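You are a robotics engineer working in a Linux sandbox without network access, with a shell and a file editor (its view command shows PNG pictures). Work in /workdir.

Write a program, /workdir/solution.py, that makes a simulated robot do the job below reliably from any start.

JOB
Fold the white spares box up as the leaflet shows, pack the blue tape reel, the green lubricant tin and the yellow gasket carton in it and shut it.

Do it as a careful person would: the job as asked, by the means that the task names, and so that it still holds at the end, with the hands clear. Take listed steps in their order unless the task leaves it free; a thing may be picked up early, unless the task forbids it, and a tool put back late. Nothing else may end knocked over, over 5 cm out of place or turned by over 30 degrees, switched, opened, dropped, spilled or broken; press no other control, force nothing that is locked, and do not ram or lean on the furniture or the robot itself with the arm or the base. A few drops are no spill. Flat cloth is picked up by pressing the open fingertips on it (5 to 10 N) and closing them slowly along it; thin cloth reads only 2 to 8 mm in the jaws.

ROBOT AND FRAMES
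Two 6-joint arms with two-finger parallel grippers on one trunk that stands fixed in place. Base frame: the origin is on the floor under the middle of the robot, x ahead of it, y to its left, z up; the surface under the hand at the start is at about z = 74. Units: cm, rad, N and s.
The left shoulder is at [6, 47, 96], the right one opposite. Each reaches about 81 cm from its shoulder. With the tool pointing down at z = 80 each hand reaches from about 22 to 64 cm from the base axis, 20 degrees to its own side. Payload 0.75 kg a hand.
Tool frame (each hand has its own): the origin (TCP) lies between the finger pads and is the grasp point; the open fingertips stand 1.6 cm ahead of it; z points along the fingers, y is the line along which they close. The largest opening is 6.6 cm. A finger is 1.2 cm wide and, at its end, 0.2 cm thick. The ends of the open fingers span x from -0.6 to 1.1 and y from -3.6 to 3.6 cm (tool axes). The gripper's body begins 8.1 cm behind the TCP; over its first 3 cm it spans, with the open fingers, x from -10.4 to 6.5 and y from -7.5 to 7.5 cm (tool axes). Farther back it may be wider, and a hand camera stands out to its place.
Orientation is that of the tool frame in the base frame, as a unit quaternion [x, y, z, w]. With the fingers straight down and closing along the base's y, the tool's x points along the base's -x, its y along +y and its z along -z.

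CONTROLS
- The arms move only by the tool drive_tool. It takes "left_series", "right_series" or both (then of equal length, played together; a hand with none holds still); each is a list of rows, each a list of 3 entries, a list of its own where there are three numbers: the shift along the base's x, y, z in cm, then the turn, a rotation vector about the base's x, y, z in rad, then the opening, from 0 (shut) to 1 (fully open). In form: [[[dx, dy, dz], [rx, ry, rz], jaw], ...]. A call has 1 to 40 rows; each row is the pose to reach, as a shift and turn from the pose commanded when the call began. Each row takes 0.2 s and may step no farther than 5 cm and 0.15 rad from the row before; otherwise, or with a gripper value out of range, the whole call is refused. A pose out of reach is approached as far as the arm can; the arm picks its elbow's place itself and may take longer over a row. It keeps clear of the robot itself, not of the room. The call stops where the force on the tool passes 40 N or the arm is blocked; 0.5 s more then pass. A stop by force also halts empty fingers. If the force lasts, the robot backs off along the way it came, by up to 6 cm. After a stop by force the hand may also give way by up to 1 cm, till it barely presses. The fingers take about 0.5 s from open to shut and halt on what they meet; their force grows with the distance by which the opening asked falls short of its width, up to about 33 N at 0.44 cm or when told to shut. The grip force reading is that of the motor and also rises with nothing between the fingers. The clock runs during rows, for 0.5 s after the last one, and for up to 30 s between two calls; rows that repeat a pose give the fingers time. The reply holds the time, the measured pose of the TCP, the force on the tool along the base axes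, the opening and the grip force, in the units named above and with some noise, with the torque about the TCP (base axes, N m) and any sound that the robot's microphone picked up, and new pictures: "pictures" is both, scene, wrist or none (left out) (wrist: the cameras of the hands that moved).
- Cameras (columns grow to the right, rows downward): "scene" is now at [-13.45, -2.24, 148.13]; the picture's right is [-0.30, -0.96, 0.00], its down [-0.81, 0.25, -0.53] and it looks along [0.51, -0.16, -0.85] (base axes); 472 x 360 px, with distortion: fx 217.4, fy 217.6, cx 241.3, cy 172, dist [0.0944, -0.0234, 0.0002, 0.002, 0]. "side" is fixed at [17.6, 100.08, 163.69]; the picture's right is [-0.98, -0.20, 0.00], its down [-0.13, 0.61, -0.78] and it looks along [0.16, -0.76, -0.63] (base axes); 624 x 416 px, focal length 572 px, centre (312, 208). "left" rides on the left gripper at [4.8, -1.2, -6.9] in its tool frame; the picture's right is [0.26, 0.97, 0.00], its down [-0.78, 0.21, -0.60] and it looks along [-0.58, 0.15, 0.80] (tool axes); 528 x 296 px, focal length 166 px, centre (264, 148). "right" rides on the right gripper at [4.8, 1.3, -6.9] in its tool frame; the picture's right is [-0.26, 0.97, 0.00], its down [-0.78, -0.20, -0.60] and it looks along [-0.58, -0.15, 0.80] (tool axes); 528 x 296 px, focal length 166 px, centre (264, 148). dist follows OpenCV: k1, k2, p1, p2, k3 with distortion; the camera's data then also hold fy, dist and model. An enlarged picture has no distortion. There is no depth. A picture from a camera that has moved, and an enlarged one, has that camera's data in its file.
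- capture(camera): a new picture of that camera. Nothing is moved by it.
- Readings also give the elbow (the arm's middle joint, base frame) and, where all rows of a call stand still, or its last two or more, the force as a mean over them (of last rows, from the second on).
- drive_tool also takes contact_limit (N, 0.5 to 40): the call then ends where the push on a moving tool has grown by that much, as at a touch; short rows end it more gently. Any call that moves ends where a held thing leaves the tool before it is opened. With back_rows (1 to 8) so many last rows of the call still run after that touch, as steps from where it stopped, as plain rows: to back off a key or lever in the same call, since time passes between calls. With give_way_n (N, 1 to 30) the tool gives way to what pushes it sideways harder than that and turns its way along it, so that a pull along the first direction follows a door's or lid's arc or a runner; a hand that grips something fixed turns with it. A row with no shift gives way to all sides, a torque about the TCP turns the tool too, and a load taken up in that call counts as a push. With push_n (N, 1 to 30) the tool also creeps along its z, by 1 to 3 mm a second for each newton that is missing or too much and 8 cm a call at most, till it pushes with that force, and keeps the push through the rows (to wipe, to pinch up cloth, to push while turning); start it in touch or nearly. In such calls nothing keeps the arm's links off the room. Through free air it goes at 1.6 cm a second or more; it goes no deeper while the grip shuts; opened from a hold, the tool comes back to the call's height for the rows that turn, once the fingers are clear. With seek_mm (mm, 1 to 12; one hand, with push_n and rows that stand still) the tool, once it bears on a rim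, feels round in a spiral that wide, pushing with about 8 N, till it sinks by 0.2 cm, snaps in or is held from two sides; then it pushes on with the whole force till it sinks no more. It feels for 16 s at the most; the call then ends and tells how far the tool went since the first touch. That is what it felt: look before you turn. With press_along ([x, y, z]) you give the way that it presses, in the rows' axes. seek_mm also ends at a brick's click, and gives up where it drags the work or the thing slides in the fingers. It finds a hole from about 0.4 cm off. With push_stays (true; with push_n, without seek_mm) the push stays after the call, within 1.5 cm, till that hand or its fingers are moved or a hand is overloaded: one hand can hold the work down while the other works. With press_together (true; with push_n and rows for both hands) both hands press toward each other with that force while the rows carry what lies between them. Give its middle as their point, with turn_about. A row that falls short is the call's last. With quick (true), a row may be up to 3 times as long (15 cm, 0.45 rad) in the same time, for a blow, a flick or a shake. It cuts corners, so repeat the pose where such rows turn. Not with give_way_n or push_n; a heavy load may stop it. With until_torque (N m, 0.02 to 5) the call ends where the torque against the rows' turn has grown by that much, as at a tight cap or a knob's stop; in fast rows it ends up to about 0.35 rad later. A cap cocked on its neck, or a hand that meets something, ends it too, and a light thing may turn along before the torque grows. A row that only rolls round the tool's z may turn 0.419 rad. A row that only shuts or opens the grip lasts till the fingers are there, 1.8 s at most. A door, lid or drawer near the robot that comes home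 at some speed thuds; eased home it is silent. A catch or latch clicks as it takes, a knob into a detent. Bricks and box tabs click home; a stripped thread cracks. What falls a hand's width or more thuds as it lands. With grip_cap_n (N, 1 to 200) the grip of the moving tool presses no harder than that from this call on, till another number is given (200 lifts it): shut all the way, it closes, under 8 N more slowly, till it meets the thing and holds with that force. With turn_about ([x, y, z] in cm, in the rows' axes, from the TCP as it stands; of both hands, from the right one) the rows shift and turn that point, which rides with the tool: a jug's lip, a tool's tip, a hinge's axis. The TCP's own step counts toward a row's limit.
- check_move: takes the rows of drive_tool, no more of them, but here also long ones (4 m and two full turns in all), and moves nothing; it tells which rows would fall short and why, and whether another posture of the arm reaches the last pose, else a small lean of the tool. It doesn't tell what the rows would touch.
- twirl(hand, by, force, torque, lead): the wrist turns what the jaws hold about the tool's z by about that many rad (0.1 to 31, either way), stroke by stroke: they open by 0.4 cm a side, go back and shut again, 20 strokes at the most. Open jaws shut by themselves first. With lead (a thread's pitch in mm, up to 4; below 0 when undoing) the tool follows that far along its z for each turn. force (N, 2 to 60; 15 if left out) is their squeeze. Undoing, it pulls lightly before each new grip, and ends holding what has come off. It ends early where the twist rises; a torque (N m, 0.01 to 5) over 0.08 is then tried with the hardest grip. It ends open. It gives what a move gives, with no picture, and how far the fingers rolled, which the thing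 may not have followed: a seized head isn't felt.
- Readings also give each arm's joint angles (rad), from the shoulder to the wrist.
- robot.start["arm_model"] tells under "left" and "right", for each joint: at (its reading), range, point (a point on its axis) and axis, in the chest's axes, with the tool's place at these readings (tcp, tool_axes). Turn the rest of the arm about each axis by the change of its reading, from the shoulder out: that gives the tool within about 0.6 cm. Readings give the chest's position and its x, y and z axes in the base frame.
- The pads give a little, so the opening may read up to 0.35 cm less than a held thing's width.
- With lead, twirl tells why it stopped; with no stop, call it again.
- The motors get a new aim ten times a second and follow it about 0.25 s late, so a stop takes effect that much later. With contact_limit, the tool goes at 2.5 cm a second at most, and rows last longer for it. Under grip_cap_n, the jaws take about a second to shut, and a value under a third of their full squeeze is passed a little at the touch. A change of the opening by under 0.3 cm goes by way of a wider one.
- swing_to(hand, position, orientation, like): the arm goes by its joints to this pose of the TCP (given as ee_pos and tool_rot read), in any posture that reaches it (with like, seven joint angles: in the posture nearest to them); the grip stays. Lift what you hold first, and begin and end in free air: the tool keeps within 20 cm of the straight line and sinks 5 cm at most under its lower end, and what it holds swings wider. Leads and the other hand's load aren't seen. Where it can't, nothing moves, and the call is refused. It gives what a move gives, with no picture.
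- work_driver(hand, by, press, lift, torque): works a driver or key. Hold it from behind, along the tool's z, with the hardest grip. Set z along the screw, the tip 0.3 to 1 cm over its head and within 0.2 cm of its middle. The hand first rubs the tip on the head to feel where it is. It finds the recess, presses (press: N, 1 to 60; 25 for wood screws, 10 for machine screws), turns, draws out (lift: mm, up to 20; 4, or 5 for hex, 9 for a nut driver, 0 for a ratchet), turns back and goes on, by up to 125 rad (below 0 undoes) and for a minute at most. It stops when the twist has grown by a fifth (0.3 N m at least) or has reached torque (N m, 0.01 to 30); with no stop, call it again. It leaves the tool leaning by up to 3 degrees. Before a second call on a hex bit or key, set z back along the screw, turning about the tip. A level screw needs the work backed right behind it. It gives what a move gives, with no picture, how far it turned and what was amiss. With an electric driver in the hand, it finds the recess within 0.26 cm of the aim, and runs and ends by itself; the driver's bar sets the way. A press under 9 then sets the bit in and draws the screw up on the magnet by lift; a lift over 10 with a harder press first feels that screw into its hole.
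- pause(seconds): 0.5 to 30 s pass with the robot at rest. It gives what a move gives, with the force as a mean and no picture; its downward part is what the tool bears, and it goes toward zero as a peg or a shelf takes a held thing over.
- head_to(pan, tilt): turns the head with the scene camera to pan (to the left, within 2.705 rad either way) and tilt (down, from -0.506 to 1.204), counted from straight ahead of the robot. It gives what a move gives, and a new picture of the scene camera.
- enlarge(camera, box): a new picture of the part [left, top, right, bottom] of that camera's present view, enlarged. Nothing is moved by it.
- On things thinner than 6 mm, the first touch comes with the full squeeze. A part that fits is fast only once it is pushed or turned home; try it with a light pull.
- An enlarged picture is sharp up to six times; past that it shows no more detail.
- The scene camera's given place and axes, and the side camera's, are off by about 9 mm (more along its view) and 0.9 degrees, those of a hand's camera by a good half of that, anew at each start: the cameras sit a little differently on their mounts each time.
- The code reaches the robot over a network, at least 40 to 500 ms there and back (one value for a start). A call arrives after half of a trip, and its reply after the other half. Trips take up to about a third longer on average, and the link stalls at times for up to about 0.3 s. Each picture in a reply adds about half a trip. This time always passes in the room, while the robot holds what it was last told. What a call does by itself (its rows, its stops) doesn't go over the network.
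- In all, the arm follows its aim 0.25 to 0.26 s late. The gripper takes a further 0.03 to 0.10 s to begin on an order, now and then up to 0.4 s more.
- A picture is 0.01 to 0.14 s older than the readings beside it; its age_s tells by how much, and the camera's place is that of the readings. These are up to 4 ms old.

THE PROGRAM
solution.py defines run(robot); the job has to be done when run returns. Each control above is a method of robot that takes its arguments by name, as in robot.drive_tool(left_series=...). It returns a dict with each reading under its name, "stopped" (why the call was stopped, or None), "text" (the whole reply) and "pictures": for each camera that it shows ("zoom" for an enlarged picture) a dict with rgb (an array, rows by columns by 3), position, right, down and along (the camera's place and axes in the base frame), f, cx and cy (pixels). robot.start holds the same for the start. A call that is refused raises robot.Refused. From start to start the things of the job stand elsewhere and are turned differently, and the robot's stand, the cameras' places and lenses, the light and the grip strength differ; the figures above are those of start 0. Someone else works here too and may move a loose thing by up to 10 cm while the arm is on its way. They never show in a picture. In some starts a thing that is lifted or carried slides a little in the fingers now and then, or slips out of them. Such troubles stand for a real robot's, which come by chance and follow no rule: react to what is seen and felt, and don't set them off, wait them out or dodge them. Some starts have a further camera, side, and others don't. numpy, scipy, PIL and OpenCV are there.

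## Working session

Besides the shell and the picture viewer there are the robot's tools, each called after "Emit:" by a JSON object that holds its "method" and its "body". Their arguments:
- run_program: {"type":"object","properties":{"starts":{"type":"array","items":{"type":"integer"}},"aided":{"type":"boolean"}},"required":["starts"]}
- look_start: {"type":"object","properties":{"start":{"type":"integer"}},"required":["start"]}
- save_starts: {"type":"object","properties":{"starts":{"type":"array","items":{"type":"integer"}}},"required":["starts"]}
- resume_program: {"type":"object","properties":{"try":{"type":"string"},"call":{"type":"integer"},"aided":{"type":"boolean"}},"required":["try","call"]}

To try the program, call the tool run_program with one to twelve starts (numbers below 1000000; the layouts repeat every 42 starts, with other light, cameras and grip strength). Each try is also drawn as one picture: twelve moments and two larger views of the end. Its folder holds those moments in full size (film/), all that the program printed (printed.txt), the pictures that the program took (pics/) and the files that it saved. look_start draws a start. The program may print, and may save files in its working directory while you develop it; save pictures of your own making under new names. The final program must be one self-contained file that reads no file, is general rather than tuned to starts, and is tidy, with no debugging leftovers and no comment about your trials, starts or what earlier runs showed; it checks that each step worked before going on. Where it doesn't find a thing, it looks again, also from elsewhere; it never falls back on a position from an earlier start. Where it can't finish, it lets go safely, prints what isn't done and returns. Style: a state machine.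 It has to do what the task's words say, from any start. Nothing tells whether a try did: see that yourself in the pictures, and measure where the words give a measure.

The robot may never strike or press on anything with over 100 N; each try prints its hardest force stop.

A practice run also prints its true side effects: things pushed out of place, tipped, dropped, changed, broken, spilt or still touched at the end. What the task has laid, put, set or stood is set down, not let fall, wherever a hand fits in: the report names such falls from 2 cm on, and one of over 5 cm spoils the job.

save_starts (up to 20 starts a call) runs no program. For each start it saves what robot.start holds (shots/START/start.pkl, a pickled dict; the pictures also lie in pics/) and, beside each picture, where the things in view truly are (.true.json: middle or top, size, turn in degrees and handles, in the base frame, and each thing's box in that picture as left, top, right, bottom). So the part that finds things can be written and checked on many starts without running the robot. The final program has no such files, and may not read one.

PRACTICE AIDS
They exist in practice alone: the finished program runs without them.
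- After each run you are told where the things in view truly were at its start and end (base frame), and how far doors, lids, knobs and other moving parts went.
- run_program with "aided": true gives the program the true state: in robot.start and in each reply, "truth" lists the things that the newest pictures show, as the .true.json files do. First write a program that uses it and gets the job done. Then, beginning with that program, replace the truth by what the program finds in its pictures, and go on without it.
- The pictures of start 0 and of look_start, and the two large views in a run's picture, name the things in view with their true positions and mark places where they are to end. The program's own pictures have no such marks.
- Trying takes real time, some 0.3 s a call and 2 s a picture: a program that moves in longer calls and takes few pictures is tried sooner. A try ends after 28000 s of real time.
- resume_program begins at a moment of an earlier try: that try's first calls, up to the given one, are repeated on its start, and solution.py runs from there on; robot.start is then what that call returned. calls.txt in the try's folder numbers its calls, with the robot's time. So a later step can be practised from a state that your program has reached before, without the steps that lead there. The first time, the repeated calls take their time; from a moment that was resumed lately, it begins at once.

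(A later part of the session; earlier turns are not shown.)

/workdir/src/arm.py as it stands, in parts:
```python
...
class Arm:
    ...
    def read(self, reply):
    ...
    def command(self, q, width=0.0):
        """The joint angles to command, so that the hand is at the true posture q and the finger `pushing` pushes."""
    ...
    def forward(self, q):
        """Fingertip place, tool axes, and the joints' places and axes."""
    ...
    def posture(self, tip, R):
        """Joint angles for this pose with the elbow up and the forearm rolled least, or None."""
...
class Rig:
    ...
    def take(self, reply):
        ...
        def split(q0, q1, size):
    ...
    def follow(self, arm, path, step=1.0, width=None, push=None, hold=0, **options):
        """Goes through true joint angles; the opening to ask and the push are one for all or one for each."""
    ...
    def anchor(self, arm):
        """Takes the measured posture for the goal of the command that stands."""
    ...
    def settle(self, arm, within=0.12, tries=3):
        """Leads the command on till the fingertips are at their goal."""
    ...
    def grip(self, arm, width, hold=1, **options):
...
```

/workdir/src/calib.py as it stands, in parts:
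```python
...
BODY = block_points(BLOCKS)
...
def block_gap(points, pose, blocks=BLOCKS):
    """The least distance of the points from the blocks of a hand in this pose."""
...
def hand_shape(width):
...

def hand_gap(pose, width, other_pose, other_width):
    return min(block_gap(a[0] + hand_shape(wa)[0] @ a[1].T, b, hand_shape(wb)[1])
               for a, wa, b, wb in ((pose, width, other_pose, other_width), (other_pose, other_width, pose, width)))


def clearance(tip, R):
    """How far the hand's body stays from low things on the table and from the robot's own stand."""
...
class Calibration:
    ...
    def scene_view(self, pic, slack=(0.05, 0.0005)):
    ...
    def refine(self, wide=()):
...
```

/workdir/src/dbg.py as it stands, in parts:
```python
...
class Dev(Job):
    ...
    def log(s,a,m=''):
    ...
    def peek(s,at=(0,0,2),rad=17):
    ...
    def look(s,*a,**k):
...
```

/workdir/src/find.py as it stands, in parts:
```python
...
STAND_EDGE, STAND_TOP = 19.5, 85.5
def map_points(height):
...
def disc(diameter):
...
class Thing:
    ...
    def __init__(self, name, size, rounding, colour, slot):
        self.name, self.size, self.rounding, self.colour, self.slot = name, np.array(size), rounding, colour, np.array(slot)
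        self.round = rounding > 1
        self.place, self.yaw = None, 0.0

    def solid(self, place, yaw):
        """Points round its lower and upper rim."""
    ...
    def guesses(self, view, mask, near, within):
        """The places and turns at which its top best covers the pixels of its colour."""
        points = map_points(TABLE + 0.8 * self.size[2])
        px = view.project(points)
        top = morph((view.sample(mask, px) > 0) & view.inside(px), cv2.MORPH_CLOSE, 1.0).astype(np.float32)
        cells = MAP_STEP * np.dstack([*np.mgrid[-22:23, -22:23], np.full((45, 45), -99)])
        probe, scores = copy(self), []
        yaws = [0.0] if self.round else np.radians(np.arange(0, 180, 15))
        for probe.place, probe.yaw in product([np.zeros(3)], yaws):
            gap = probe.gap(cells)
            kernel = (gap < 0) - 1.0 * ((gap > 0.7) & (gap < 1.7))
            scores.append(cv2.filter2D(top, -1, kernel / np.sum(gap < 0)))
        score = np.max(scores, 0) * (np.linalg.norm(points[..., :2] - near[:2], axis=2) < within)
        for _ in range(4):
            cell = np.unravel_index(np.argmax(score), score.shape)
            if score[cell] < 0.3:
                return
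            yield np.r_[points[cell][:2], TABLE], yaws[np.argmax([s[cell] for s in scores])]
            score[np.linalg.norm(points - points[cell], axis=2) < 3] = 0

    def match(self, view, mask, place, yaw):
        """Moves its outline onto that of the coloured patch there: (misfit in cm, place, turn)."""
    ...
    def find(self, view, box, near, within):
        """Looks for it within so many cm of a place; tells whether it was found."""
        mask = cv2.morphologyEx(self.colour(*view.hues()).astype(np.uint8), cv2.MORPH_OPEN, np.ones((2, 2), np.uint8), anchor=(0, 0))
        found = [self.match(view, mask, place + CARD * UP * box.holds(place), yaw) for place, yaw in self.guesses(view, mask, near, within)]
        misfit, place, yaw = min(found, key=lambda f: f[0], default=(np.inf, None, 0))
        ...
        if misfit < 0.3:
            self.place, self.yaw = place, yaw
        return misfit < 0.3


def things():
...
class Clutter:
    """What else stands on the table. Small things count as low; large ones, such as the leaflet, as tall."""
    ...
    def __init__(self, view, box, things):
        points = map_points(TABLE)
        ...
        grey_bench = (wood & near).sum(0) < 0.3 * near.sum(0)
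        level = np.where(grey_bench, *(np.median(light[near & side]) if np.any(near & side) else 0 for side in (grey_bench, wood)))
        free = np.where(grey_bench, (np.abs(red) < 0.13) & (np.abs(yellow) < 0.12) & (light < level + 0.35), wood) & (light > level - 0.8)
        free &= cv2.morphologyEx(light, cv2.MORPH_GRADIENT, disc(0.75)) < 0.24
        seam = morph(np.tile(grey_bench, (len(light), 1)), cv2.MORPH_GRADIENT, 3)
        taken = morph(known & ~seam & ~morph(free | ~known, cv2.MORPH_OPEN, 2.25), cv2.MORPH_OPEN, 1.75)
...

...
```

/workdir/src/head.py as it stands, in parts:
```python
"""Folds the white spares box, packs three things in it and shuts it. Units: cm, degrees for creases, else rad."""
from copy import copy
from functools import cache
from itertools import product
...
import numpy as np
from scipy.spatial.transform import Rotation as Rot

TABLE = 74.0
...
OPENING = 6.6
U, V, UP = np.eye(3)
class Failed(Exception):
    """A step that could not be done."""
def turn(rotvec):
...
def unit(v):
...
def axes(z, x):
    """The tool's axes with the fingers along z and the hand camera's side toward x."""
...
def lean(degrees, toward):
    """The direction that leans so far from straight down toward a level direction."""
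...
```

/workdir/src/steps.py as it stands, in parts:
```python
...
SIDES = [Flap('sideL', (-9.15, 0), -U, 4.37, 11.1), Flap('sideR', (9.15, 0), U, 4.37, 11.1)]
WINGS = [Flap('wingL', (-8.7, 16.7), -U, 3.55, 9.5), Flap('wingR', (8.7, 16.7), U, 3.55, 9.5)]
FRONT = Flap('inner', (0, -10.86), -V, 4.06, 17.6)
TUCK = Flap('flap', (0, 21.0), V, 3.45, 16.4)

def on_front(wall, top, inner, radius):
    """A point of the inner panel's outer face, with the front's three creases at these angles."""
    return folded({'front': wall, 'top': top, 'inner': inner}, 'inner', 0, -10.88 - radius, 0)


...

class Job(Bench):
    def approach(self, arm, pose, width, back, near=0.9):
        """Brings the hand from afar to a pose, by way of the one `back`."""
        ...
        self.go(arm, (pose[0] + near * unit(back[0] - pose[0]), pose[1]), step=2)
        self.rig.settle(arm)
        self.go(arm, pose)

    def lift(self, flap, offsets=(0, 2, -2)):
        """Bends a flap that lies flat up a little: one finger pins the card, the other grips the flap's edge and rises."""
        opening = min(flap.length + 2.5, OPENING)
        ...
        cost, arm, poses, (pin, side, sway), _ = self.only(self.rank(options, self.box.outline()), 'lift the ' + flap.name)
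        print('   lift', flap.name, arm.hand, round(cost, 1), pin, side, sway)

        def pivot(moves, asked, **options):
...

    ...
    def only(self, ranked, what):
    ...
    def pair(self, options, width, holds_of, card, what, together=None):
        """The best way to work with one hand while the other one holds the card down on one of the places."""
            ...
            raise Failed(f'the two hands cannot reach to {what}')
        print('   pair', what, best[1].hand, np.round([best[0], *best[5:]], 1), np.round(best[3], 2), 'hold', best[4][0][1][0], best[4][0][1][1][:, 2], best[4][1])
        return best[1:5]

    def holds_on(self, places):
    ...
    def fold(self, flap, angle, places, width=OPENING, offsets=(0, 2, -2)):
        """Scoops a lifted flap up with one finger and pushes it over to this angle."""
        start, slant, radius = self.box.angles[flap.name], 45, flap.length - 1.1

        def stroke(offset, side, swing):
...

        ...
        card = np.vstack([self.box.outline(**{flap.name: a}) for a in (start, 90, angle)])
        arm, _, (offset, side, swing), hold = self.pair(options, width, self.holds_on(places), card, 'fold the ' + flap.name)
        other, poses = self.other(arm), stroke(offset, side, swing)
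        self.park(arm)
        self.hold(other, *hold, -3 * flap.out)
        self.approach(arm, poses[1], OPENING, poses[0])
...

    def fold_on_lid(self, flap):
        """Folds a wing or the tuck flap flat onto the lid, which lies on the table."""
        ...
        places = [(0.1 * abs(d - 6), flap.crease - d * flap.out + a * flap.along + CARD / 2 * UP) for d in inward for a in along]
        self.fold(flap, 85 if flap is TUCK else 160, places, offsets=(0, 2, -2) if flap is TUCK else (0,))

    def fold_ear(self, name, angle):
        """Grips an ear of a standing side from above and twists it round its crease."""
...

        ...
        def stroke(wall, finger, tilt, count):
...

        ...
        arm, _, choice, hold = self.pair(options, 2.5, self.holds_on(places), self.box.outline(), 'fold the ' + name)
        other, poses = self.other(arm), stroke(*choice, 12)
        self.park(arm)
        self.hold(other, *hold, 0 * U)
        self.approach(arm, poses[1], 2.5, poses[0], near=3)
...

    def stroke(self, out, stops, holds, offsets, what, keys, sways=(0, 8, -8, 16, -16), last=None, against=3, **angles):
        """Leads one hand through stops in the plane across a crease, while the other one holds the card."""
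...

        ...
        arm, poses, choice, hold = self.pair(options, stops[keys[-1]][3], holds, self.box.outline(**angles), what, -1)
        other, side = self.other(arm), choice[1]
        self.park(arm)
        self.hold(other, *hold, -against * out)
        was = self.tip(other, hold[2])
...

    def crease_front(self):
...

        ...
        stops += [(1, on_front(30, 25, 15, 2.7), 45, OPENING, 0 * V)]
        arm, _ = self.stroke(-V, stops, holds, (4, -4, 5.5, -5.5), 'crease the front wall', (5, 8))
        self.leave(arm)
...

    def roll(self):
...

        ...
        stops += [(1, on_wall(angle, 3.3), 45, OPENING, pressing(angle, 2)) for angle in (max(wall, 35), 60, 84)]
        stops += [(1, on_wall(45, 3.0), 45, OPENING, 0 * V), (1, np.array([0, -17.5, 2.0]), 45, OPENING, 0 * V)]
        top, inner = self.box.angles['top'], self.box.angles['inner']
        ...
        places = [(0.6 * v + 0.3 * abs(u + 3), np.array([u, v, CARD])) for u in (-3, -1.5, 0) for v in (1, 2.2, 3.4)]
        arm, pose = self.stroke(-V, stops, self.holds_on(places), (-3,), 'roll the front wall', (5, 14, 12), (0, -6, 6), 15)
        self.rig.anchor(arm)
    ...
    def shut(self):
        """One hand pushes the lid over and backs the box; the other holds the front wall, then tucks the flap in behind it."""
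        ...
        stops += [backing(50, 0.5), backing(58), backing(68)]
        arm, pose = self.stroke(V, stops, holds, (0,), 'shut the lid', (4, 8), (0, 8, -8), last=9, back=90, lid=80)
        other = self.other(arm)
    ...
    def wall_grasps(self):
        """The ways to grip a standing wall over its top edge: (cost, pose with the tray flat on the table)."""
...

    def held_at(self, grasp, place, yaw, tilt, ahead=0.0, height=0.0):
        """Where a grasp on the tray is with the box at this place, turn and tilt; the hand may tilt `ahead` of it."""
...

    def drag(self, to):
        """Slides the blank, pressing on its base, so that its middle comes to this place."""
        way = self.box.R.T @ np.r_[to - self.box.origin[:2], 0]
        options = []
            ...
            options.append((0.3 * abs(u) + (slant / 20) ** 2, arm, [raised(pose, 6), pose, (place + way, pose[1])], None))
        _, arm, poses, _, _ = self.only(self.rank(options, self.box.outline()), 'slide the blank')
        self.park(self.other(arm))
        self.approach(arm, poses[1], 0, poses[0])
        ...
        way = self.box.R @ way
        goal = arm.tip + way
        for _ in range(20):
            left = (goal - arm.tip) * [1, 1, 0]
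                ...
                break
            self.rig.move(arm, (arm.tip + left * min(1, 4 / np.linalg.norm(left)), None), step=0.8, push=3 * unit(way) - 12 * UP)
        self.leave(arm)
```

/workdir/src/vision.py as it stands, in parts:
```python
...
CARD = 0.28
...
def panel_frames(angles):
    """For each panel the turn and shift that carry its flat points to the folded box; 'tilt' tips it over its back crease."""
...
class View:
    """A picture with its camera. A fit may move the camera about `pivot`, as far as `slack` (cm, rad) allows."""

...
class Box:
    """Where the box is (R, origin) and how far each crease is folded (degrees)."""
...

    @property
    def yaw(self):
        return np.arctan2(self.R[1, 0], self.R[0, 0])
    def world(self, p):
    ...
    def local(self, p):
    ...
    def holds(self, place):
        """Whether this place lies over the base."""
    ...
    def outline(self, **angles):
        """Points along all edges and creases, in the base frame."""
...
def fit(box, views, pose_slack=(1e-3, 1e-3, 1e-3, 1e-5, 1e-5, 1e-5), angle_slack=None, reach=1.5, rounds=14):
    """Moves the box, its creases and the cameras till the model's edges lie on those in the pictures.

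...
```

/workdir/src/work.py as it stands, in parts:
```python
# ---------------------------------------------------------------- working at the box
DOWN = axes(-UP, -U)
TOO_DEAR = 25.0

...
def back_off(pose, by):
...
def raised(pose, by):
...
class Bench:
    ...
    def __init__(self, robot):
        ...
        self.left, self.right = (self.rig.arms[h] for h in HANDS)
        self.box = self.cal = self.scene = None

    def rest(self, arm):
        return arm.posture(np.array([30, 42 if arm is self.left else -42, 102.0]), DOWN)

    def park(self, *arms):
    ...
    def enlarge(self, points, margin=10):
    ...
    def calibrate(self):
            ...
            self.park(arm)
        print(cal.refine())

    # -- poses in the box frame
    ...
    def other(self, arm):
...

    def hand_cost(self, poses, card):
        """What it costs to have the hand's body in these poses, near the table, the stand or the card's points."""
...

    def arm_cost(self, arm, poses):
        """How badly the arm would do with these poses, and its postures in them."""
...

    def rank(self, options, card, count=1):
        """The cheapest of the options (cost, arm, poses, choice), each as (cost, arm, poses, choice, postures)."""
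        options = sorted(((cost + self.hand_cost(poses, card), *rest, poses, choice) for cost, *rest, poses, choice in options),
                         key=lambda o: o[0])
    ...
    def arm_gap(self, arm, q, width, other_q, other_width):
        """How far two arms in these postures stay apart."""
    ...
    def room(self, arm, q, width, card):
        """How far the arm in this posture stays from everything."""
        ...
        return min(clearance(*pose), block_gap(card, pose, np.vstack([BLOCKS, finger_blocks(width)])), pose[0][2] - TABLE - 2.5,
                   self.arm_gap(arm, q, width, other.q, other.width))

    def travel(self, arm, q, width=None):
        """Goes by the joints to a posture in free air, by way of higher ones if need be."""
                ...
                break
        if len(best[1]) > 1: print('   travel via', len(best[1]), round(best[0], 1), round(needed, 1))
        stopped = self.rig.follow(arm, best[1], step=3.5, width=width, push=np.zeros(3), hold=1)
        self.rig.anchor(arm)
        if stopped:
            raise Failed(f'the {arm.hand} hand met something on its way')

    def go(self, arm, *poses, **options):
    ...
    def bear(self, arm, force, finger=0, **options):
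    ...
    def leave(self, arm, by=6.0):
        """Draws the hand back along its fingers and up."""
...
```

View /tmp/m.png

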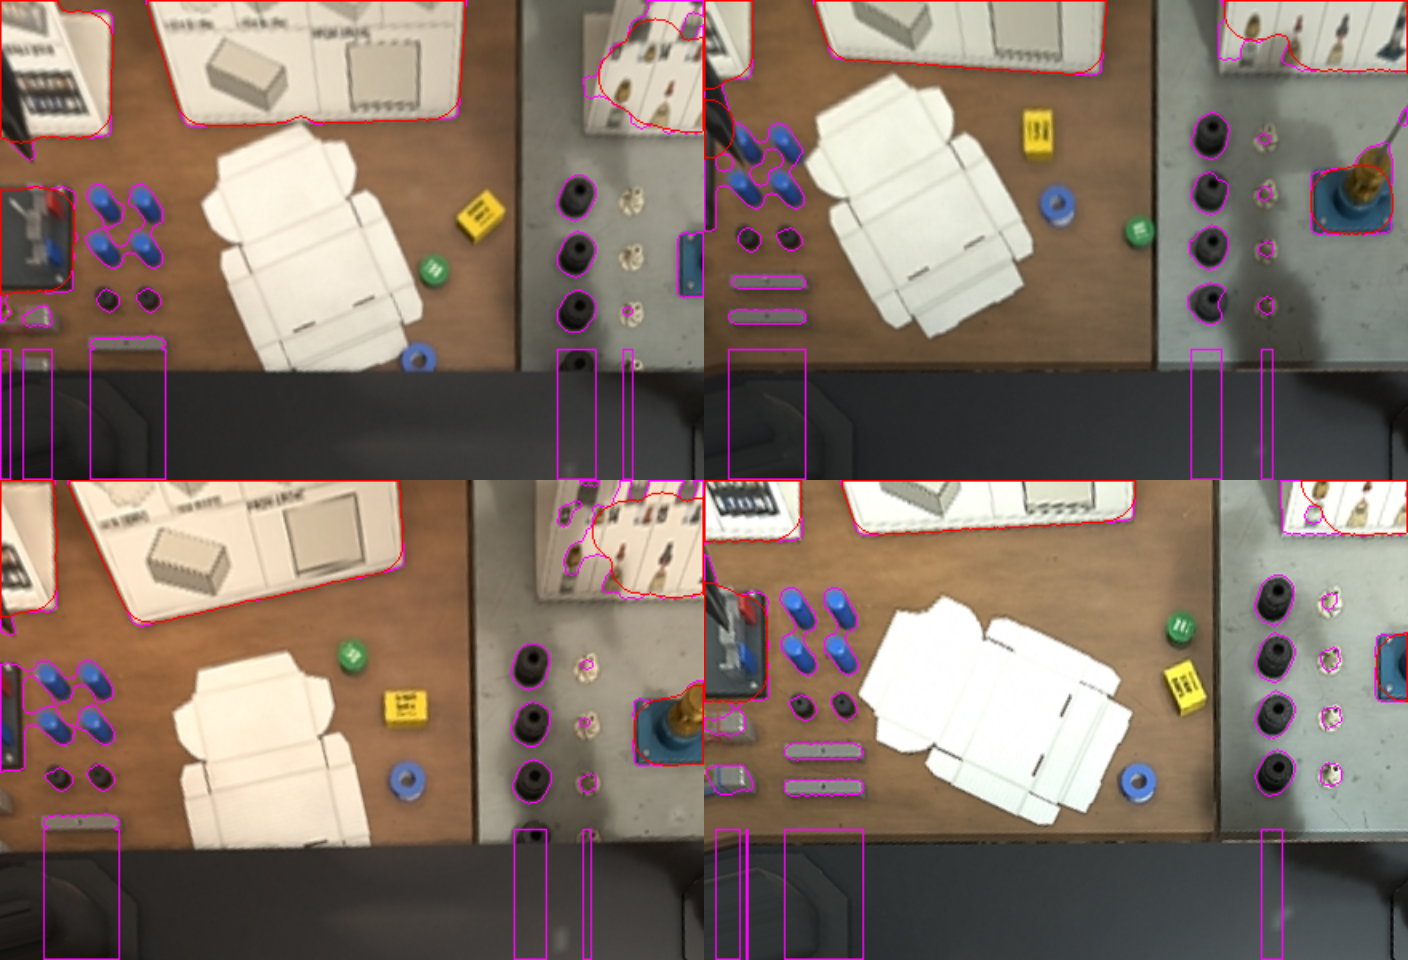

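```bash
cd /workdir; python3 - <<'E'
s=open('/workdir/src/find.py').read()
s=s.replace('''        level = np.where(grey_bench, *(np.median(light[near & side]) if np.any(near & side) else 0 for side in (grey_bench, wood)))
        free = np.where(grey_bench, (np.abs(red) < 0.13) & (np.abs(yellow) < 0.12) & (light < level + 0.35), wood) & (light > level - 0.8)
        free &= cv2.morphologyEx(light, cv2.MORPH_GRADIENT, disc(0.75)) < 0.24
''','''        light, red, yellow = (image - np.where(grey_bench, *(np.median(image[near & side]) if np.any(near & side) else 0 for side in (grey_bench, wood)))
                              for image in (light, red, yellow))
        rough = cv2.morphologyEx(light, cv2.MORPH_GRADIENT, disc(0.75))
        free = np.where(grey_bench, (np.hypot(red, yellow) < 0.075) & (light < 0.35) & (rough < 0.13), wood & (rough < 0.24)) & (light > -0.8)
''')
s=s.replace("self.place, self.yaw = None, 0.0","self.place, self.yaw, self.inside = None, 0.0, False")
s=s.replace("yield np.r_[points[cell][:2], TABLE], yaws","yield points[cell] * [1, 1, 0], yaws")
s=s.replace("place + CARD * UP * box.holds(place), yaw) for place, yaw in self.guesses(view, mask, near, within)]",
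 "place + (box.origin[2] + CARD * box.holds(place)) * UP, yaw)\n                 for place, yaw in self.guesses(view, mask, near, within)]")
s=s.replace("            self.place, self.yaw = place, yaw\n","            self.place, self.yaw, self.inside = place, yaw, box.holds(place)\n")
s=s.replace("        self.round = rounding > 1\n","        self.round, self.radius = rounding > 1, np.mean(size[:2]) / 2 + (rounding < 1)\n")
open('/workdir/src/find.py','w').write(s)

s=open('/workdir/src/vision.py').read()
s=s.replace('''    @property
    def yaw(self):''','''    def at(self, x, y, yaw, tilt=0.0):
        """The same box somewhere else (turn and tilt in degrees)."""
        return Box([x, y, self.origin[2]], np.radians(yaw), {**self.angles, 'tilt': tilt})

    @property
    def spot(self):
        return np.r_[self.origin[:2], np.degrees(self.yaw), self.angles['tilt']]

    @property
    def yaw(self):''')
open('/workdir/src/vision.py','w').write(s)

s=open('/workdir/src/arm.py').read()
s=s.replace('''            if stopped:
                for arm in self.arms.values():''','''            if 'approached as far' in self.reply['text']:
                for arm in series:
                    arm.sent = arm.command(arm.q, arm.width)
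            if stopped:
                for arm in self.arms.values():''')
open('/workdir/src/arm.py','w').write(s)

s=open('/workdir/src/calib.py').read()
s=s.replace('''def hand_gap(pose''','''HAND = hand_shape(OPENING)[0]


def hand_gap(pose''')
open('/workdir/src/calib.py','w').write(s)

s=open('/workdir/src/work.py').read()
s=s.replace('''        self.box = self.cal = self.scene = None
''','''        self.box = self.cal = self.scene = self.clutter = None
        self.things, self.unsure = things(), {}
''')
s=s.replace('''        return arm.posture(np.array([30, 42 if arm is self.left else -42, 102.0]), DOWN)
''','''        side = 1 if arm is self.left else -1
        return arm.posture(np.array([31, 41 * side, 102.0]), axes(-UP, [-0.6, side, 0]))
''')
s=s.replace("DOWN = axes(-UP, -U)\n","")
s=s.replace("        print(cal.refine())\n","        report = cal.refine()\n        print(report)  #dev\n")
a=s.index("    def hand_cost("); b=s.index("    def arm_cost(")
s=s[:a]+'''    def gap(self, points, but=None):
        """How far points of the base frame are from the clutter and from the things that lie outside the box."""
        if self.clutter is None:
            return np.full(len(points), np.inf)
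        others = [thing for thing in self.things if thing is not but and thing.place is not None and not thing.inside]
        return np.min([thing.gap(points) for thing in others + [self.clutter]], 0)

    def card_cost(self, *boxes):
        """What it costs to have the box lie like this, near the clutter or the robot's stand."""
        points = np.vstack([box.outline() for box in boxes])
        stand = np.maximum(points[:, 0] - STAND_EDGE + 2.0, TABLE + 3.0 - points[:, 2])
        return np.exp((1.2 - min(self.gap(points).min(), stand.min())) / 0.6)

    def hand_cost(self, poses, card, shape=HAND):
        """What it costs to have the hand in these poses, near the table, the stand, the clutter or the card's points."""
        poses = [self.pose(*pose) for pose in poses]
        around = self.gap(np.vstack([tip + shape @ R.T for tip, R in poses])).min()
        return np.exp((1.0 - min(around + 0.3, *(min(clearance(*pose), block_gap(card, pose)) for pose in poses))) / 0.35)

'''+s[b:]
s=s.replace("def rank(self, options, card, count=1):","def rank(self, options, card, count=1, shape=HAND):").replace("cost + self.hand_cost(poses, card), *rest","cost + self.hand_cost(poses, card, shape), *rest")
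s=s.replace('''                   self.arm_gap(arm, q, width, other.q, other.width))
''','''                   self.gap(pose[0] + HAND @ pose[1].T).min(), self.arm_gap(arm, q, width, other.q, other.width))
''')
s=s.replace("        if len(best[1]) > 1: print('   travel via', len(best[1]), round(best[0], 1), round(needed, 1))\n","        if best[0] < 0.8: print('   travel via', len(best[1]), round(best[0], 1), round(needed, 1))  #dev\n")
open('/workdir/src/work.py','w').write(s)

s=open('/workdir/src/steps.py').read()
s=s.replace("class Job(Bench):",'''class Folder(Bench):
    """The folds. Each one first plans and yields its cost, so that it can be priced, and is carried out when it is run on."""
''')
s=s.replace('''        self.rig.settle(arm)
        self.go(arm, pose)
''','''        self.rig.settle(arm)
        if np.linalg.norm(arm.tip - arm.forward(arm.goal)[0]) > 0.9:
            raise Failed(f'the {arm.hand} hand does not get to its place')
        self.go(arm, pose)
''')
s=s.replace('''        print('   lift', flap.name, arm.hand, round(cost, 1), pin, side, sway)
''','''        yield cost
        print('   lift', flap.name, arm.hand, round(cost, 1), pin, side, sway)  #dev
        self.unsure[flap.name] = (-2, 36)
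''')
s=s.replace('''        print('   pair', what, best[1].hand, np.round([best[0], *best[5:]], 1), np.round(best[3], 2), 'hold', best[4][0][1][0], best[4][0][1][1][:, 2], best[4][1])
        return best[1:5]
''','''        yield best[0]
        print('   pair', what, best[1].hand, np.round([best[0], *best[5:]], 1), np.round(best[3], 2), 'hold', best[4][0][1][0], best[4][0][1][1][:, 2], best[4][1])  #dev
        return best[1:5]
''')
s=s.replace("= self.pair(","= yield from self.pair(").replace("= self.stroke(","= yield from self.stroke(")
s=s.replace("start, slant, radius = self.box.angles[flap.name], 45,","start, slant, radius = max(self.box.angles[flap.name], 8), 45,")
s=s.replace('''        other, poses = self.other(arm), stroke(offset, side, swing)
''','''        other, poses = self.other(arm), stroke(offset, side, swing)
        self.unsure[flap.name] = (-2, 0.7 * angle)
''')
s=s.replace('''        other, poses = self.other(arm), stroke(*choice, 12)
''','''        other, poses = self.other(arm), stroke(*choice, 12)
        self.unsure.update({name: (-2, 116), side: (70, 104)})
''')
s=s.replace('''    def fold_on_lid(self, flap):''','''    def fold_side(self, flap):
        places = [(0.05 * (6 + u), flap.out * u + v * V + CARD * UP) for u in (-5, -2.5, 0) for v in (-3, 0, 3)]
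        return self.fold(flap, 156, places)

    def fold_on_lid(self, flap):''')
s=s.replace("        self.fold(flap, 85 if","        return self.fold(flap, 85 if")
s=s.replace("def fold_ear(self, name, angle):","def fold_ear(self, name, angle=166):")
s=s.replace("def stroke(self, out, stops, holds, offsets, what, keys, sways","def stroke(self, out, stops, holds, offsets, what, unsure, keys, sways")
s=s.replace('''        other, side = self.other(arm), choice[1]
''','''        other, side = self.other(arm), choice[1]
        self.unsure.update(unsure)
''')
s=s.replace("'crease the front wall', (5, 8))","'crease the front wall', FRONT_RANGES, (5, 8))").replace("'roll the front wall', (5, 14, 12)","'roll the front wall', FRONT_RANGES, (5, 14, 12)")
s=s.replace("'shut the lid', (4, 8)","'shut the lid', {'back': (30, 92), 'lid': (-2, 94), 'flap': (50, 92)}, (4, 8)")
s=s.replace("\n\ndef on_front(","FRONT_RANGES = {'front': (-2, 92), 'top': (0, 100), 'inner': (0, 104)}\n\n\ndef on_front(",1)
s=s.replace("np.array([0, -17.5, 2.0])","np.array([0, -17.5, 3.0])")
a=s.index("    def held_at("); b=s.index("    def drag(")
s=s[:a]+'''    def held_at(self, grasp, spot, ahead=0.0, height=0.0):
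        """Where a grasp on the tray is with the box at this spot; the hand may tilt `ahead` of the tray."""
        F, t = panel_frames({'tilt': spot[3]})['base']
        there = self.box.at(*spot)
        return (self.box.local(there.world(F @ grasp[0] + t)) + height * UP,
                self.box.R.T @ there.R @ turn(-U * np.radians(spot[3] + ahead)) @ grasp[1])

    def take_wall(self, ways, what):
        """Grips a wall so that the box can be led along one of the ways: (cost, [(spot, ahead), ...])."""
        options = [(cost + more, arm, [back_off(self.held_at(grasp, self.box.spot), 5), self.held_at(grasp, self.box.spot)]
                    + [self.held_at(grasp, *stop) for stop in way], (grasp, way))
                   for (cost, grasp), arm, (more, way) in product(self.wall_grasps(), (self.left, self.right), ways)]
        cost, arm, poses, (grasp, way), _ = self.only(self.rank(options, np.zeros((1, 3))), what)
        yield cost
        print('   ', what, arm.hand, round(cost, 1), grasp[0], grasp[1][:, 2], way[-1])  #dev
        self.park(self.other(arm))
        self.approach(arm, poses[1], 3.0, poses[0], near=3)
        self.rig.grip(arm, 0, grip_cap_n=200)
        self.log(arm)  #dev
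        return arm, grasp, way

    def let_go(self, arm, grasp, tilt):
        """Takes the box's place from the hand that holds it, and leaves it."""
        self.rig.settle(arm, 0.2, 2)
        self.log(arm)  #dev
        F, t = panel_frames({'tilt': tilt})['base']
        across = arm.R @ grasp[1].T @ U
        self.box.R = turn(UP * np.arctan2(across[1], across[0]))
        self.box.origin[:2] = (arm.tip - self.box.R @ (F @ grasp[0] + t))[:2]
        self.box.angles['tilt'] = tilt
        self.rig.grip(arm, 4.0)
        self.rig.move(arm, (arm.tip - 4.5 * arm.R[:, 2], None), step=2, push=np.zeros(3))

    def carry(self, spot):
        """Takes the box by a wall and slides it toward this spot, as far as one grip allows."""
        was = self.box.spot
        change = spot - was
        change[2] = (change[2] + 180) % 360 - 180

        def way(part, bend):
            return [(was + p * change * [1, 1, 1, 0] + [bend * np.sin(np.pi * p / part), 0, 0, min(1.0, 2 * p) * change[3]], 0, 0.5)
                    for p in np.linspace(0, part, 9)]

        ways = {(part, bend): 12 * (1 - part) - 0.2 * bend + min(10, self.card_cost(*(self.box.at(*s[0]) for s in way(part, bend)[1:-1])))
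                for part, bend in product((1, 0.75, 0.5), (0, -3))}
        best = [min(((part, 0), (part, -3)), key=ways.get) for part in (1, 0.75, 0.5)]
        arm, grasp, stops = yield from self.take_wall([(ways[key], Way(way(*key))) for key in best], 'carry the box')
        stopped = self.go(arm, *[self.held_at(grasp, *stop) for stop in stops], self.held_at(grasp, stops[-1][0]), step=1.5)
        if stopped:
            self.rig.anchor(arm)
        self.let_go(arm, grasp, stops[-1][0][3])

    def raise_back(self):
        """Tips the tray over its back crease till the back wall is square to it; the box then rests on its lid."""
        def tipped(tilt, ahead=0.0):
            return np.r_[self.box.spot[:3], tilt], ahead

        slid = self.box.at(*self.box.world(3 * V)[:2], self.box.spot[2])
        way = [tipped(43, 17), tipped(70, 20), tipped(92, -2), tipped(50)]
        arm, grasp, _ = yield from self.take_wall([(self.card_cost(slid), way)], 'tip the box')
        self.unsure['back'] = (0, 64)
        self.go(arm, self.held_at(grasp, *tipped(0), 0.3), step=1.5)
        for tilt, ahead, down, on in ((18, 12, 0, 0), (38, 20, 1, 0), (58, 28, 3, 0), (72, 18, 9, 2), (86, 4, 10, 2)):
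            self.rig.anchor(arm)
            self.go(arm, self.held_at(grasp, *tipped(tilt, ahead)), push=self.box.R @ (on * V - down * UP), step=1.5)
            self.log(arm); self.peek((0, 8, 4))  #dev
        for _ in range(5):
            if arm.width < 1.0:
                break
            self.rig.anchor(arm)
            self.go(arm, (self.tip(arm) + V, self.held_at(grasp, *tipped(90))[1]))
            self.log(arm); self.peek((0, 8, 4))  #dev
        self.rig.take(self.robot.pause(seconds=4))
        self.rig.anchor(arm)
        self.go(arm, self.held_at(grasp, *tipped(75, 8)), push=np.zeros(3), step=1.5)
        self.go(arm, self.held_at(grasp, *tipped(50)), step=1.5)
        self.box.angles['back'] = 50
        self.let_go(arm, grasp, 50)

'''.replace("Way(way(*key))","way(*key)")+s[b:]
s=s.replace("+ [self.held_at(grasp, *stop) for stop in way], (grasp, way))","+ [self.held_at(grasp, *stop) for stop in way[::len(way) // 5 * 3 + 1]], (grasp, way))")
s=s.replace('''    def drag(self, to):
        """Slides the blank, pressing on its base, so that its middle comes to this place."""
        way = self.box.R.T @ np.r_[to - self.box.origin[:2], 0]''','''    def drag(self, spot):
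        """Slides the blank, pressing on its base, so that its middle comes to this spot."""
        way = self.box.R.T @ np.r_[spot[:2] - self.box.origin[:2], 0]''')
s=s.replace('''        _, arm, poses, _, _ = self.only(self.rank(options, self.box.outline()), 'slide the blank')
''','''        cost, arm, poses, _, _ = self.only(self.rank(options, self.box.outline()), 'slide the blank')
        yield cost
''')
s=s.replace('''        goal = arm.tip + way
''','''        start, goal = arm.tip, arm.tip + way
''')
s=s.replace('''push=3 * unit(way) - 12 * UP)
        self.leave(arm)''','''push=3 * unit(way) - 12 * UP)
        self.box.origin[:2] += (arm.tip - start)[:2]
        self.leave(arm)''')
# dev calls onto lines of their own
import re
out=[]
for l in s.split('\n'):
    ind=re.match(r' *',l).group()
    if '#dev' in l or not re.search(r'self\.log\(|self\.peek\(|print\(',l): out.append(l); continue
    for part in l.strip().split('; '):
        dev=re.match(r'self\.log\(|self\.peek\(|print\(',part)
        if dev and out[-1].endswith('#dev') and out[-1].startswith(ind) and out[-1][len(ind)]!=' ': out[-1]=out[-1][:-6]+'; '+part+'  #dev'
        else: out.append(ind+part+('  #dev' if dev else ''))
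open('/workdir/src/steps.py','w').write('\n'.join(out))
E
cat > src/job.py <<'E'


# ---------------------------------------------------------------- the things
CARRY_FORCE = 12.0


class Packer(Folder):
    def look_for(self, thing, near, within):
        """Looks for a thing with the head's camera, and failing that with the hands' from above the table."""
        around = near + within * np.array([U + V, U - V, V - U, -U - V])
        if thing.find(self.cal.scene_view(self.enlarge(around)), self.box, near, within):
            return True
        for arm, place in ((self.right, (32, -8)), (self.left, (32, 12)), (self.right, (44, -20)), (self.left, (48, 18))):
            self.park(self.other(arm))
            q = arm.posture(np.array([*place, TABLE + 22]), axes(lean(12, U), U))
            if q is not None:
                self.travel(arm, q, OPENING)
                if thing.find(arm.view(self.capture(arm)), self.box, near, 60):
                    return True
        return False

    def capture(self, arm):
        return self.rig.take(self.robot.capture(camera=arm.hand))['pictures'][arm.hand]

    def picks(self, thing, steepest):
        """The best ways to grip a thing: (cost, arm, poses, (heading, slant)); the fingers close across their heading."""
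        middle, card = self.box.local(thing.place) + thing.size[2] / 2 * UP, self.box.outline()
        points, blocks = hand_shape(min(OPENING, thing.size[1] + 2.0))
        headings = np.radians(np.arange(0, 360, 20)) if thing.round else thing.yaw - self.box.yaw + np.array([0, np.pi])
        options = []
        for slant, heading, side, cant in product((0, 12, 24, 34, 44), headings, (1, -1), (0,) if thing.round else (0, 9, -9)):
            toward = turn(UP * heading) @ U
            R = turn(toward * np.radians(cant)) @ axes(lean(slant, toward), side * toward)
            pose = (middle + R[:, 2] * (thing.size[2] / 2 - 0.3 - 0.55 * abs(R[2, 0]) - 1.5 * abs(R[2, 1])) / -R[2, 2], R)
            if slant <= steepest and (slant or side > 0):
                tip, R = self.pose(*pose)
                gap = min(self.gap(tip + points @ R.T, thing).min(), block_gap(card, (tip, R), blocks) + 0.4)
                cost = (slant / 20) ** 2 + abs(cant) / 3 + np.exp((0.8 - gap) / 0.35)
                options += [(cost, arm, [raised(pose, 7), pose], (heading, slant)) for arm in (self.left, self.right)]
        return [pick for arm in (self.left, self.right) for pick in self.rank([o for o in options if o[1] is arm], card, 5, BODY)]

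    def move(self, thing, targets, steepest=44):
        """Takes a thing to one of the targets: (cost, place in the base frame, the heading to set it down with or None)."""
        options, start = [], self.box.local(thing.place)
        for cost, arm, poses, (heading, slant), _ in self.picks(thing, steepest):
            shoulder = arm.points[0]
            near = [t for t in targets if np.linalg.norm((t[1] - shoulder)[:2]) < 58 + 0.4 * slant]
            for more, place, wanted in sorted(near, key=lambda t: t[0])[:8]:
                swing = np.arctan2(*(place - shoulder)[1::-1]) - np.arctan2(*(thing.place - shoulder)[1::-1])
                turns = swing + np.array([0, 0.7, -0.7]) if wanted is None else wanted - self.box.yaw - heading + np.array([0, np.pi])
                for spin in (turns + np.pi) % (2 * np.pi) - np.pi:
                    def carried(part):
                        R = turn(UP * spin * part)
                        return start + part * (self.box.local(place) - start) + R @ (poses[1][0] - start), R @ poses[1][1]

                    way = [raised(carried(0.5), 6), raised(carried(1), 7), carried(1)]
                    options.append((cost + more + 0.3 * abs(spin), arm, poses + way, (place, spin)))
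        cost, arm, poses, (place, spin), _ = self.only(self.rank(options, self.box.outline(), 1, BODY), 'move the ' + thing.name)
        yield cost
        print('   move', thing.name, arm.hand, round(cost, 1), thing.place, '->', place, 'spin', round(spin, 2), (self.box.R @ poses[1][1])[:, 2])  #dev
        self.park(self.other(arm))
        self.travel(arm, arm.posture(*self.pose(*poses[0])), min(OPENING, thing.size[1] + 2.0))
        was, yaw = thing.place, thing.yaw
        if not thing.find(arm.view(self.capture(arm)), self.box, was, 14):
            thing.place = None
            raise Failed(f'the {thing.name} is not where it was')
        self.check(thing)  #dev
        twist = 0.0 if thing.round else (thing.yaw - yaw + np.pi / 2) % np.pi - np.pi / 2
        if np.linalg.norm(thing.place - was) > 2.0 or abs(twist) > 0.25:
            raise Failed(f'the {thing.name} has moved')
        tip, R = self.pose(*poses[1])
        hold = turn(UP * twist) @ (tip - was), turn(UP * twist) @ R
        self.rig.move(arm, (thing.place + hold[0] + 2.4 * UP, hold[1]), step=2)
        self.rig.settle(arm)
        self.rig.move(arm, (thing.place + hold[0], None))
        self.rig.settle(arm, 0.2, 1)
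        self.rig.grip(arm, 0, hold=3, grip_cap_n=CARRY_FORCE)
        self.log(arm)  #dev
        if abs(arm.width - thing.size[1] + 0.1) > 0.45:
            raise Failed(f'the {thing.name} was not gripped')
        self.rig.anchor(arm)
        self.bring(arm, thing, hold, place, spin - twist)

    def bring(self, arm, thing, hold, place, spin):
        """Carries a gripped thing no higher than it must go, sets it down and looks where it lies."""
        def pose(part, height):
            R = turn(UP * spin * part)
            return start + part * (place - start) + R @ hold[0] + height * UP, R @ hold[1]

        start, card = thing.place, self.box.outline()
        parts = np.linspace(0, 1, int(np.linalg.norm(place - start) / 1.5) + 3)
        heights = []
        for at in start + parts[:, None] * (place - start):
            under = card[np.linalg.norm((card - at)[:, :2], axis=1) < thing.radius + 3.5, 2]
            crowded = self.gap(at[None], thing)[0] < thing.radius + 3.5 or self.box.holds(at)
            heights.append(max(under.max(initial=0) - at[2] + 1.2, Clutter.LOW + 0.4 if crowded else 2.0))
        end = 2.3 if self.box.holds(place) else 1.2
        for poses, step in (([pose(0, heights[0])], 1.0), ([pose(*ph) for ph in zip(parts, heights)], 1.6), ([pose(1, end)], 1.0), ([pose(1, 0)], 0.6)):
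            self.rig.move(arm, *poses, step=step)
            if arm.width < thing.size[1] - 0.7:
                thing.place = None
                raise Failed(f'the {thing.name} slipped out of the fingers')
            if poses[-1][0][2] > place[2] + hold[0][2] + 0.1:
                self.rig.settle(arm, 0.15, 2)
            self.log(arm)  #dev
        self.rig.bear(arm, -3 * UP)
        self.rig.grip(arm, min(OPENING, arm.width + 0.9), hold=2)
        self.rig.anchor(arm)
        self.rig.move(arm, (arm.tip - 2.5 * arm.R[:, 2], None), pose(1, 7), step=1.5, push=np.zeros(3))
        thing.place, thing.yaw = place, thing.yaw + spin
        if not thing.find(arm.view(self.capture(arm)), self.box, place, 14):
            thing.place = None
        self.check(thing)  #dev

    def free_places(self, thing):
        """Places on the table with room for a thing and the fingers, and how much room each has to spare."""
        places = map_points(self.box.origin[2])[::6, ::6][self.clutter.seen[::6, ::6]]
        card = cKDTree(self.box.outline()[:, :2]).query(places[:, :2])[0] - 5 * (np.abs(self.box.local(places)[:, 0]) < 9) * self.on_card(places)
        spare = np.minimum(self.gap(places, thing), card) - thing.radius - 1.8
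        return places[spare > 0], spare[spare > 0]

    def on_card(self, places):
        return np.abs(self.box.local(places)[:, 1] - 7) < 15

    def slot(self, thing):
        """The place in the box near a thing's own at which it has most room."""
        best = (-np.inf,)
        for shift in product(np.arange(-1.5, 1.6, 0.25), repeat=2):
            place = np.r_[thing.slot + shift, CARD]
            rim = thing.solid(place, np.pi / 2)
            gaps = [other.gap(self.box.world(rim)).min() - 0.8 * (not thing.round) for other in self.things if other.inside and other is not thing]
            best = max(best, (min(0.6, room_in_box(rim), *gaps) - 0.2 * np.linalg.norm(shift), *place))
        return self.box.world(best[1:])

    def packed(self, thing):
        """Whether it lies in the box, clear of the other things and of the ways of the wings and the tuck flap."""
        if thing.place is None or not thing.inside:
            return False
        rim = thing.solid(thing.place, thing.yaw)
        earlier = [other.gap(rim).min() for other in self.things[:self.things.index(thing)]]
        return room_in_box(self.box.local(rim)) > -0.2 and min(earlier, default=0) > -0.35


def room_in_box(points):
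    return min(8.1 - np.abs(points[:, 0]).max(), points[:, 1].min() + 3.9, 5.0 - points[:, 1].max())


# ---------------------------------------------------------------- the job
# Spots (x, y, turn, tilt) at which both arms reach well for each stage, the better ones first.
def spots(xs, ys, turns):
    return [np.array([x, y, yaw, 0.0]) for yaw, y, x in product(turns, ys, xs)]


LENGTHWAYS = spots((35, 33, 31), (5, 8, 2), (-90, -75, -105))
CROSSWAYS = spots((47, 44, 50, 31), (7, 4), (0,))
FRONTWAYS = spots((34, 32), (5, 2, 9), (0, -10))
ROLLING = spots((35, 33), (4, 2, 6), (3, 12))
TIPPING = spots((33, 31), (3, 0, 6), (-30, -42))
TIPPED = spots((24,), (7.5,), (-69, -63, -75)) + spots((27,), (1, 4), (-50,)) + spots((25.5, 22.5), (7.5, 10, 4), (-69, -60))
SHUTTING = spots((35, 37, 33), (2, 4, 0), (-5,))
EARS = ('earFL', 'earFR', 'earBR', 'earBL')
LIFTED = 8


class Job(Packer):
    """The states. Each one judges the box as it was last seen, does one thing and names the state that follows."""

    def price(self, steps, spot=None):
        """What the dearest of the steps would cost with the box at this spot."""
        was, worst = self.box, 0.0
        self.box = was if spot is None else was.at(*spot)
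        try:
            base = self.card_cost(self.box)
            for step in steps:
                worst = max(worst, next(step())) if base + worst < TOO_DEAR else worst
            return base + worst
        except Failed:
            return np.inf
        finally:
            self.box = was

    def work(self, choices, spots, fair=5.0):
        """Does the first step of one of the choices if that can be done well here; else takes the box to a better spot."""
        astray = min(np.sum(((spot - self.box.spot) / [3, 3, 9, 10]) ** 2) for spot in spots)
        best = (TOO_DEAR, None, None)
        for spot, steps in product([None] * int(astray < fair) + spots, choices):
            cost = self.price(steps, spot) + (astray if spot is None else 0.0)
            print('      price', spot, round(cost, 1))  #dev
            if cost < best[0] - 1.0 and (spot is None or np.abs((spot - self.box.spot) / [1, 1, 3, 10]).max() > 1):
                best = (cost, spot, steps)
            if best[0] < fair:
                break
        _, spot, steps = best
        if steps is None:
            raise Failed('there is no spot at which the hands reach')
        self.do(steps[0]() if spot is None else self.carry(spot) if any(self.wall_grasps()) else self.drag(spot))

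    def do(self, step):
        self.stale = True
        for _ in step:
            pass

    def flat_spots(self):
        yaw = self.box.spot[2]
        return [np.r_[spot[:2], yaw, 0] for spot in (LENGTHWAYS[:9] if abs(yaw + 90) < 45 else CROSSWAYS)]

    def route(self):
        """Points of the table that the card will sweep over."""
        def first_clear(spots, angles):
            box = Box(self.box.origin, 0, angles)
            return max(spots, key=lambda spot: min(2.5, self.clutter.gap(box.at(*spot).outline()).min()))

        sides = dict.fromkeys(('sideL', 'sideR') + EARS, 90)
        tray = dict(sides, front=90, top=90, inner=90)
        stages = [(self.flat_spots(), {}), (LENGTHWAYS, {}), (FRONTWAYS, sides), (ROLLING, dict(sides, front=20, top=40)), (TIPPING, tray),
                  (TIPPED, dict(tray, back=45)), (SHUTTING, dict(tray, back=45))]
        points, was = [], self.box.spot
        for spots, angles in stages:
            spot = first_clear(spots, angles)
            points += [Box(self.box.origin, 0, angles).at(*at).outline() for at in np.linspace(was, spot, 9)[2 * (not points):]]
            was = spot
        return cKDTree(np.vstack(points)[:, :2])

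    def survey(self):
        self.calibrate()
        middle = np.array([44, 0, TABLE])
        view = self.cal.scene_view(self.enlarge(middle + np.array(list(product((-22, 30), (-44, 52), (0,)))), 0))
        for thing in self.things:
            if not thing.find(view, self.box, middle, 42) and not self.look_for(thing, middle, 32):
                raise Failed(f'the {thing.name} is not to be seen')
            self.check(thing)  #dev
        self.clutter = Clutter(view, self.box, self.things)
        self.zone = self.route()
        return 'clear'

    def in_the_way(self, thing):
        return self.zone.query(thing.solid(thing.place, thing.yaw)[:, :2])[0].min() < 2.8

    def found(self, thing):
        self.stale = True
        if thing.place is None and not self.look_for(thing, np.array([42, -8, TABLE]), 36):
            raise Failed(f'the {thing.name} is not to be seen')
        return thing

    def clear(self):
        todo = [thing for thing in self.things if self.in_the_way(self.found(thing))]
        if not todo:
            return 'sides'
        thing = min(todo, key=lambda thing: np.linalg.norm(thing.place - self.right.points[0]))
        places, spare = self.free_places(thing)
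        reach = np.linalg.norm((places - self.right.points[0])[:, :2], axis=1)
        costs = (0.05 * np.linalg.norm(places - thing.place, axis=1) + np.maximum(reach - 54, 0) ** 2 / 25 + 2 * np.exp(-spare / 0.7)
                 + np.maximum(28 - reach, 0) / 2)
        aside = self.zone.query(places[:, :2])[0] - thing.radius - 3.6
        best = places[np.argmin(costs + 100 * (aside < 0))]
        costs = np.where(aside < 0, 9 + 0.15 * np.linalg.norm(places - best, axis=1) + np.exp(-spare), costs)
        self.do(self.move(thing, [(cost, place, None) for cost, place in zip(costs, places) if cost < TOO_DEAR]))
        return 'clear'

    def flap_steps(self, flap, fold, offsets=(0, 2, -2)):
        return [partial(self.lift, flap, offsets)] * int(self.box.angles[flap.name] < LIFTED) + [partial(fold, flap)]

    def sides(self):
        todo = [flap for flap in SIDES if self.box.angles[flap.name] < 84]
        if not todo:
            return 'ears'
        todo.sort(key=lambda flap: (self.box.angles[flap.name] < LIFTED, -(self.box.R @ flap.out)[0]))
        self.work([self.flap_steps(flap, self.fold_side) for flap in todo], LENGTHWAYS if any(self.wall_grasps()) else self.flat_spots())
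        return 'sides'

    def ears(self):
        todo = [name for name in EARS if self.box.angles[name] < 80]
        if not todo:
            return 'crease'
        self.work([[partial(self.fold_ear, todo[0])]], spots((37,), (5, 2, 8), (-90,)) + LENGTHWAYS)
        return 'ears'

    def crease(self):
        angles = self.box.angles
        if angles['top'] + angles['inner'] > 28 and angles['front'] > 8:
            return 'front'
        lifted = angles['front'] + angles['top'] + angles['inner'] >= LIFTED
        self.work([[partial(self.lift, FRONT)] * (not lifted) + [self.crease_front]], FRONTWAYS)
        return 'crease'

    def front(self):
        if self.box.angles['front'] > 85 and self.box.angles['top'] + self.box.angles['inner'] > 165:
            return 'back'
        self.work([[self.roll]], ROLLING, 13)
        return 'front'

    def back(self):
        if self.box.angles['back'] > 35:
            return 'lid'
        self.work([[self.raise_back]], TIPPING)
        return 'back'

    def lid(self):
        todo = [flap for flap in [TUCK] + WINGS if self.box.angles[flap.name] < (48 if flap is TUCK else 86)]
        if not todo:
            return 'pack'
        steps = self.flap_steps(todo[0], self.fold_on_lid, (0, 2, -2) if todo[0] is TUCK else (0,))
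        self.work([steps], [spot + [0, 0, 0, self.box.angles['back']] for spot in TIPPED], 9)
        return 'lid'

    def pack(self):
        todo = [thing for thing in self.things if not self.packed(thing)]
        if not todo:
            return 'close'
        if np.abs((SHUTTING[0] - self.box.spot) / [3, 3, 10, 5]).max() > 1:
            self.do(self.carry(SHUTTING[0]))
            return 'pack'
        thing = self.found(todo[0])
        step = self.move(thing, [(0.0, self.slot(thing), self.box.yaw + np.pi / 2 * (not thing.round))], 24)
        try:
            next(step)
        except Failed:
            places, spare = self.free_places(thing)
            costs = 0.3 * np.linalg.norm(places[:, :2] - [36, -16], axis=1) + 2 * np.exp(-spare / 0.7)
            step = self.move(thing, [(cost, place, None) for cost, place in zip(costs, places)])
        self.do(step)
        return 'pack'

    def close(self):
        if self.box.angles['back'] > 82 and self.box.angles['back'] + self.box.angles['lid'] > 174:
            return 'done'
        self.work([[self.shut]], SHUTTING)
        return 'close'

    def withdraw(self):
        """Lets go of whatever the hands hold or press on and draws them back."""
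        for arm in (self.left, self.right):
            self.rig.anchor(arm)
            if arm.tip[2] < TABLE + 16:
                self.rig.follow(arm, [arm.goal], width=min(OPENING, arm.width + 1.5), push=np.zeros(3), hold=2)
                for by in (7.0, 3.0):
                    with suppress(Failed):
                        self.leave(arm, by)
                        break


# state: (what it stands for, how many turns it may take)
STATES = {'survey': ('find the blank and the things', 3), 'clear': ('clear the work place', 14), 'sides': ('fold the sides up', 28),
          'ears': ('fold the ears in', 18), 'crease': ('crease the front wall', 18), 'front': ('roll the front wall home', 10),
          'back': ('fold the back wall up', 9), 'lid': ('fold the wings and the tuck flap', 42), 'pack': ('pack the things', 20),
          'close': ('shut the lid', 9)}


def run(robot, job=None, state='survey'):
    job, turns = job or Job(robot), Counter()
    while state != 'done' and turns[state] < STATES[state][1]:
        turns[state] += 1
        try:
            if job.stale:
                job.look()
            job.turn(state)  #dev
            state = getattr(job, state)()
        except (Failed, robot.Refused) as trouble:
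            print(f'Could not {STATES[state][0]}: {trouble}')
            with suppress(Failed, robot.Refused):
                job.withdraw()
    with suppress(Failed, robot.Refused):
        job.park()
    left = [] if state == 'done' else [what for what, _ in list(STATES.values())[list(STATES).index(state):]]
    print('Not done: ' + '; '.join(left) if left else 'The box is folded, packed and shut.')
E
python3 - <<'E'
s=open('/workdir/src/head.py').read()
s=s.replace("from copy import copy\nfrom functools import cache","from collections import Counter\nfrom contextlib import suppress\nfrom copy import copy\nfrom functools import cache, partial").replace("from scipy.spatial.transform","from scipy.spatial import cKDTree\nfrom scipy.spatial.transform")
open('/workdir/src/head.py','w').write(s)
s=open('/workdir/src/work.py').read()
s=s.replace("self.things, self.unsure = things(), {}","self.things, self.unsure, self.stale = things(), {}, False")
open('/workdir/src/work.py','w').write(s)
E
grep -n "#dev" src/steps.py | cut -c1-130 | head -40; grep -n "print\|self.log\|peek" src/steps.py | grep -v "#dev"; grep -n "capture" runs/*/calls.txt | head -2
```

```text
78:        print('   lift', flap.name, arm.hand, round(cost, 1), pin, side, sway)  #dev
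87:        self.log(arm)  #dev
94:        self.log(arm)  #dev
96:        self.log(arm)  #dev
99:        self.log(arm)  #dev
103:            self.log(arm); self.peek(flap.crease, 8)  #dev
142:        print('   pair', what, best[1].hand, np.round([best[0], *best[5:]], 1), np.round(best[3], 2), 'hold', best[4][0][1][0]
178:            print(f'[{flap.angle_at(tip, off(angle)):.0f} r{out:.1f} {share:.1f}]', end='')  #dev
184:                self.log(arm); self.peek(flap.crease)  #dev
262:        self.peek()  #dev
291:            print(np.array(stop[1][1:]).round(1), self.tip(arm, -side)[1:].round(1), self.tip(arm, side)[1:].round(1), (self.b
343:            self.log(arm); self.peek((0, -6, 3), 12)  #dev
346:        self.log(arm); self.peek((0, -6, 3), 12)  #dev
352:            self.log(arm); self.peek((0, -6, 3), 12)  #dev
396:            self.log(arm); self.peek((0, 0, 3), 14)  #dev
406:            self.log(arm); self.log(other); self.peek((0, 0, 3), 14)  #dev
409:        self.peek((0, 0, 3), 14)  #dev
413:            self.log(arm); self.peek((0, 0, 3), 14)  #dev
443:        print('   ', what, arm.hand, round(cost, 1), grasp[0], grasp[1][:, 2], way[-1])  #dev
447:        self.log(arm)  #dev
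453:        self.log(arm)  #dev
494:            self.log(arm); self.peek((0, 8, 4))  #dev
500:            self.log(arm); self.peek((0, 8, 4))  #dev
522:        self.log(arm)  #dev
runs/005_start10/calls.txt:9:9 10.1 s capture
runs/057_start31/calls.txt:339:339 747.8 s capture
```

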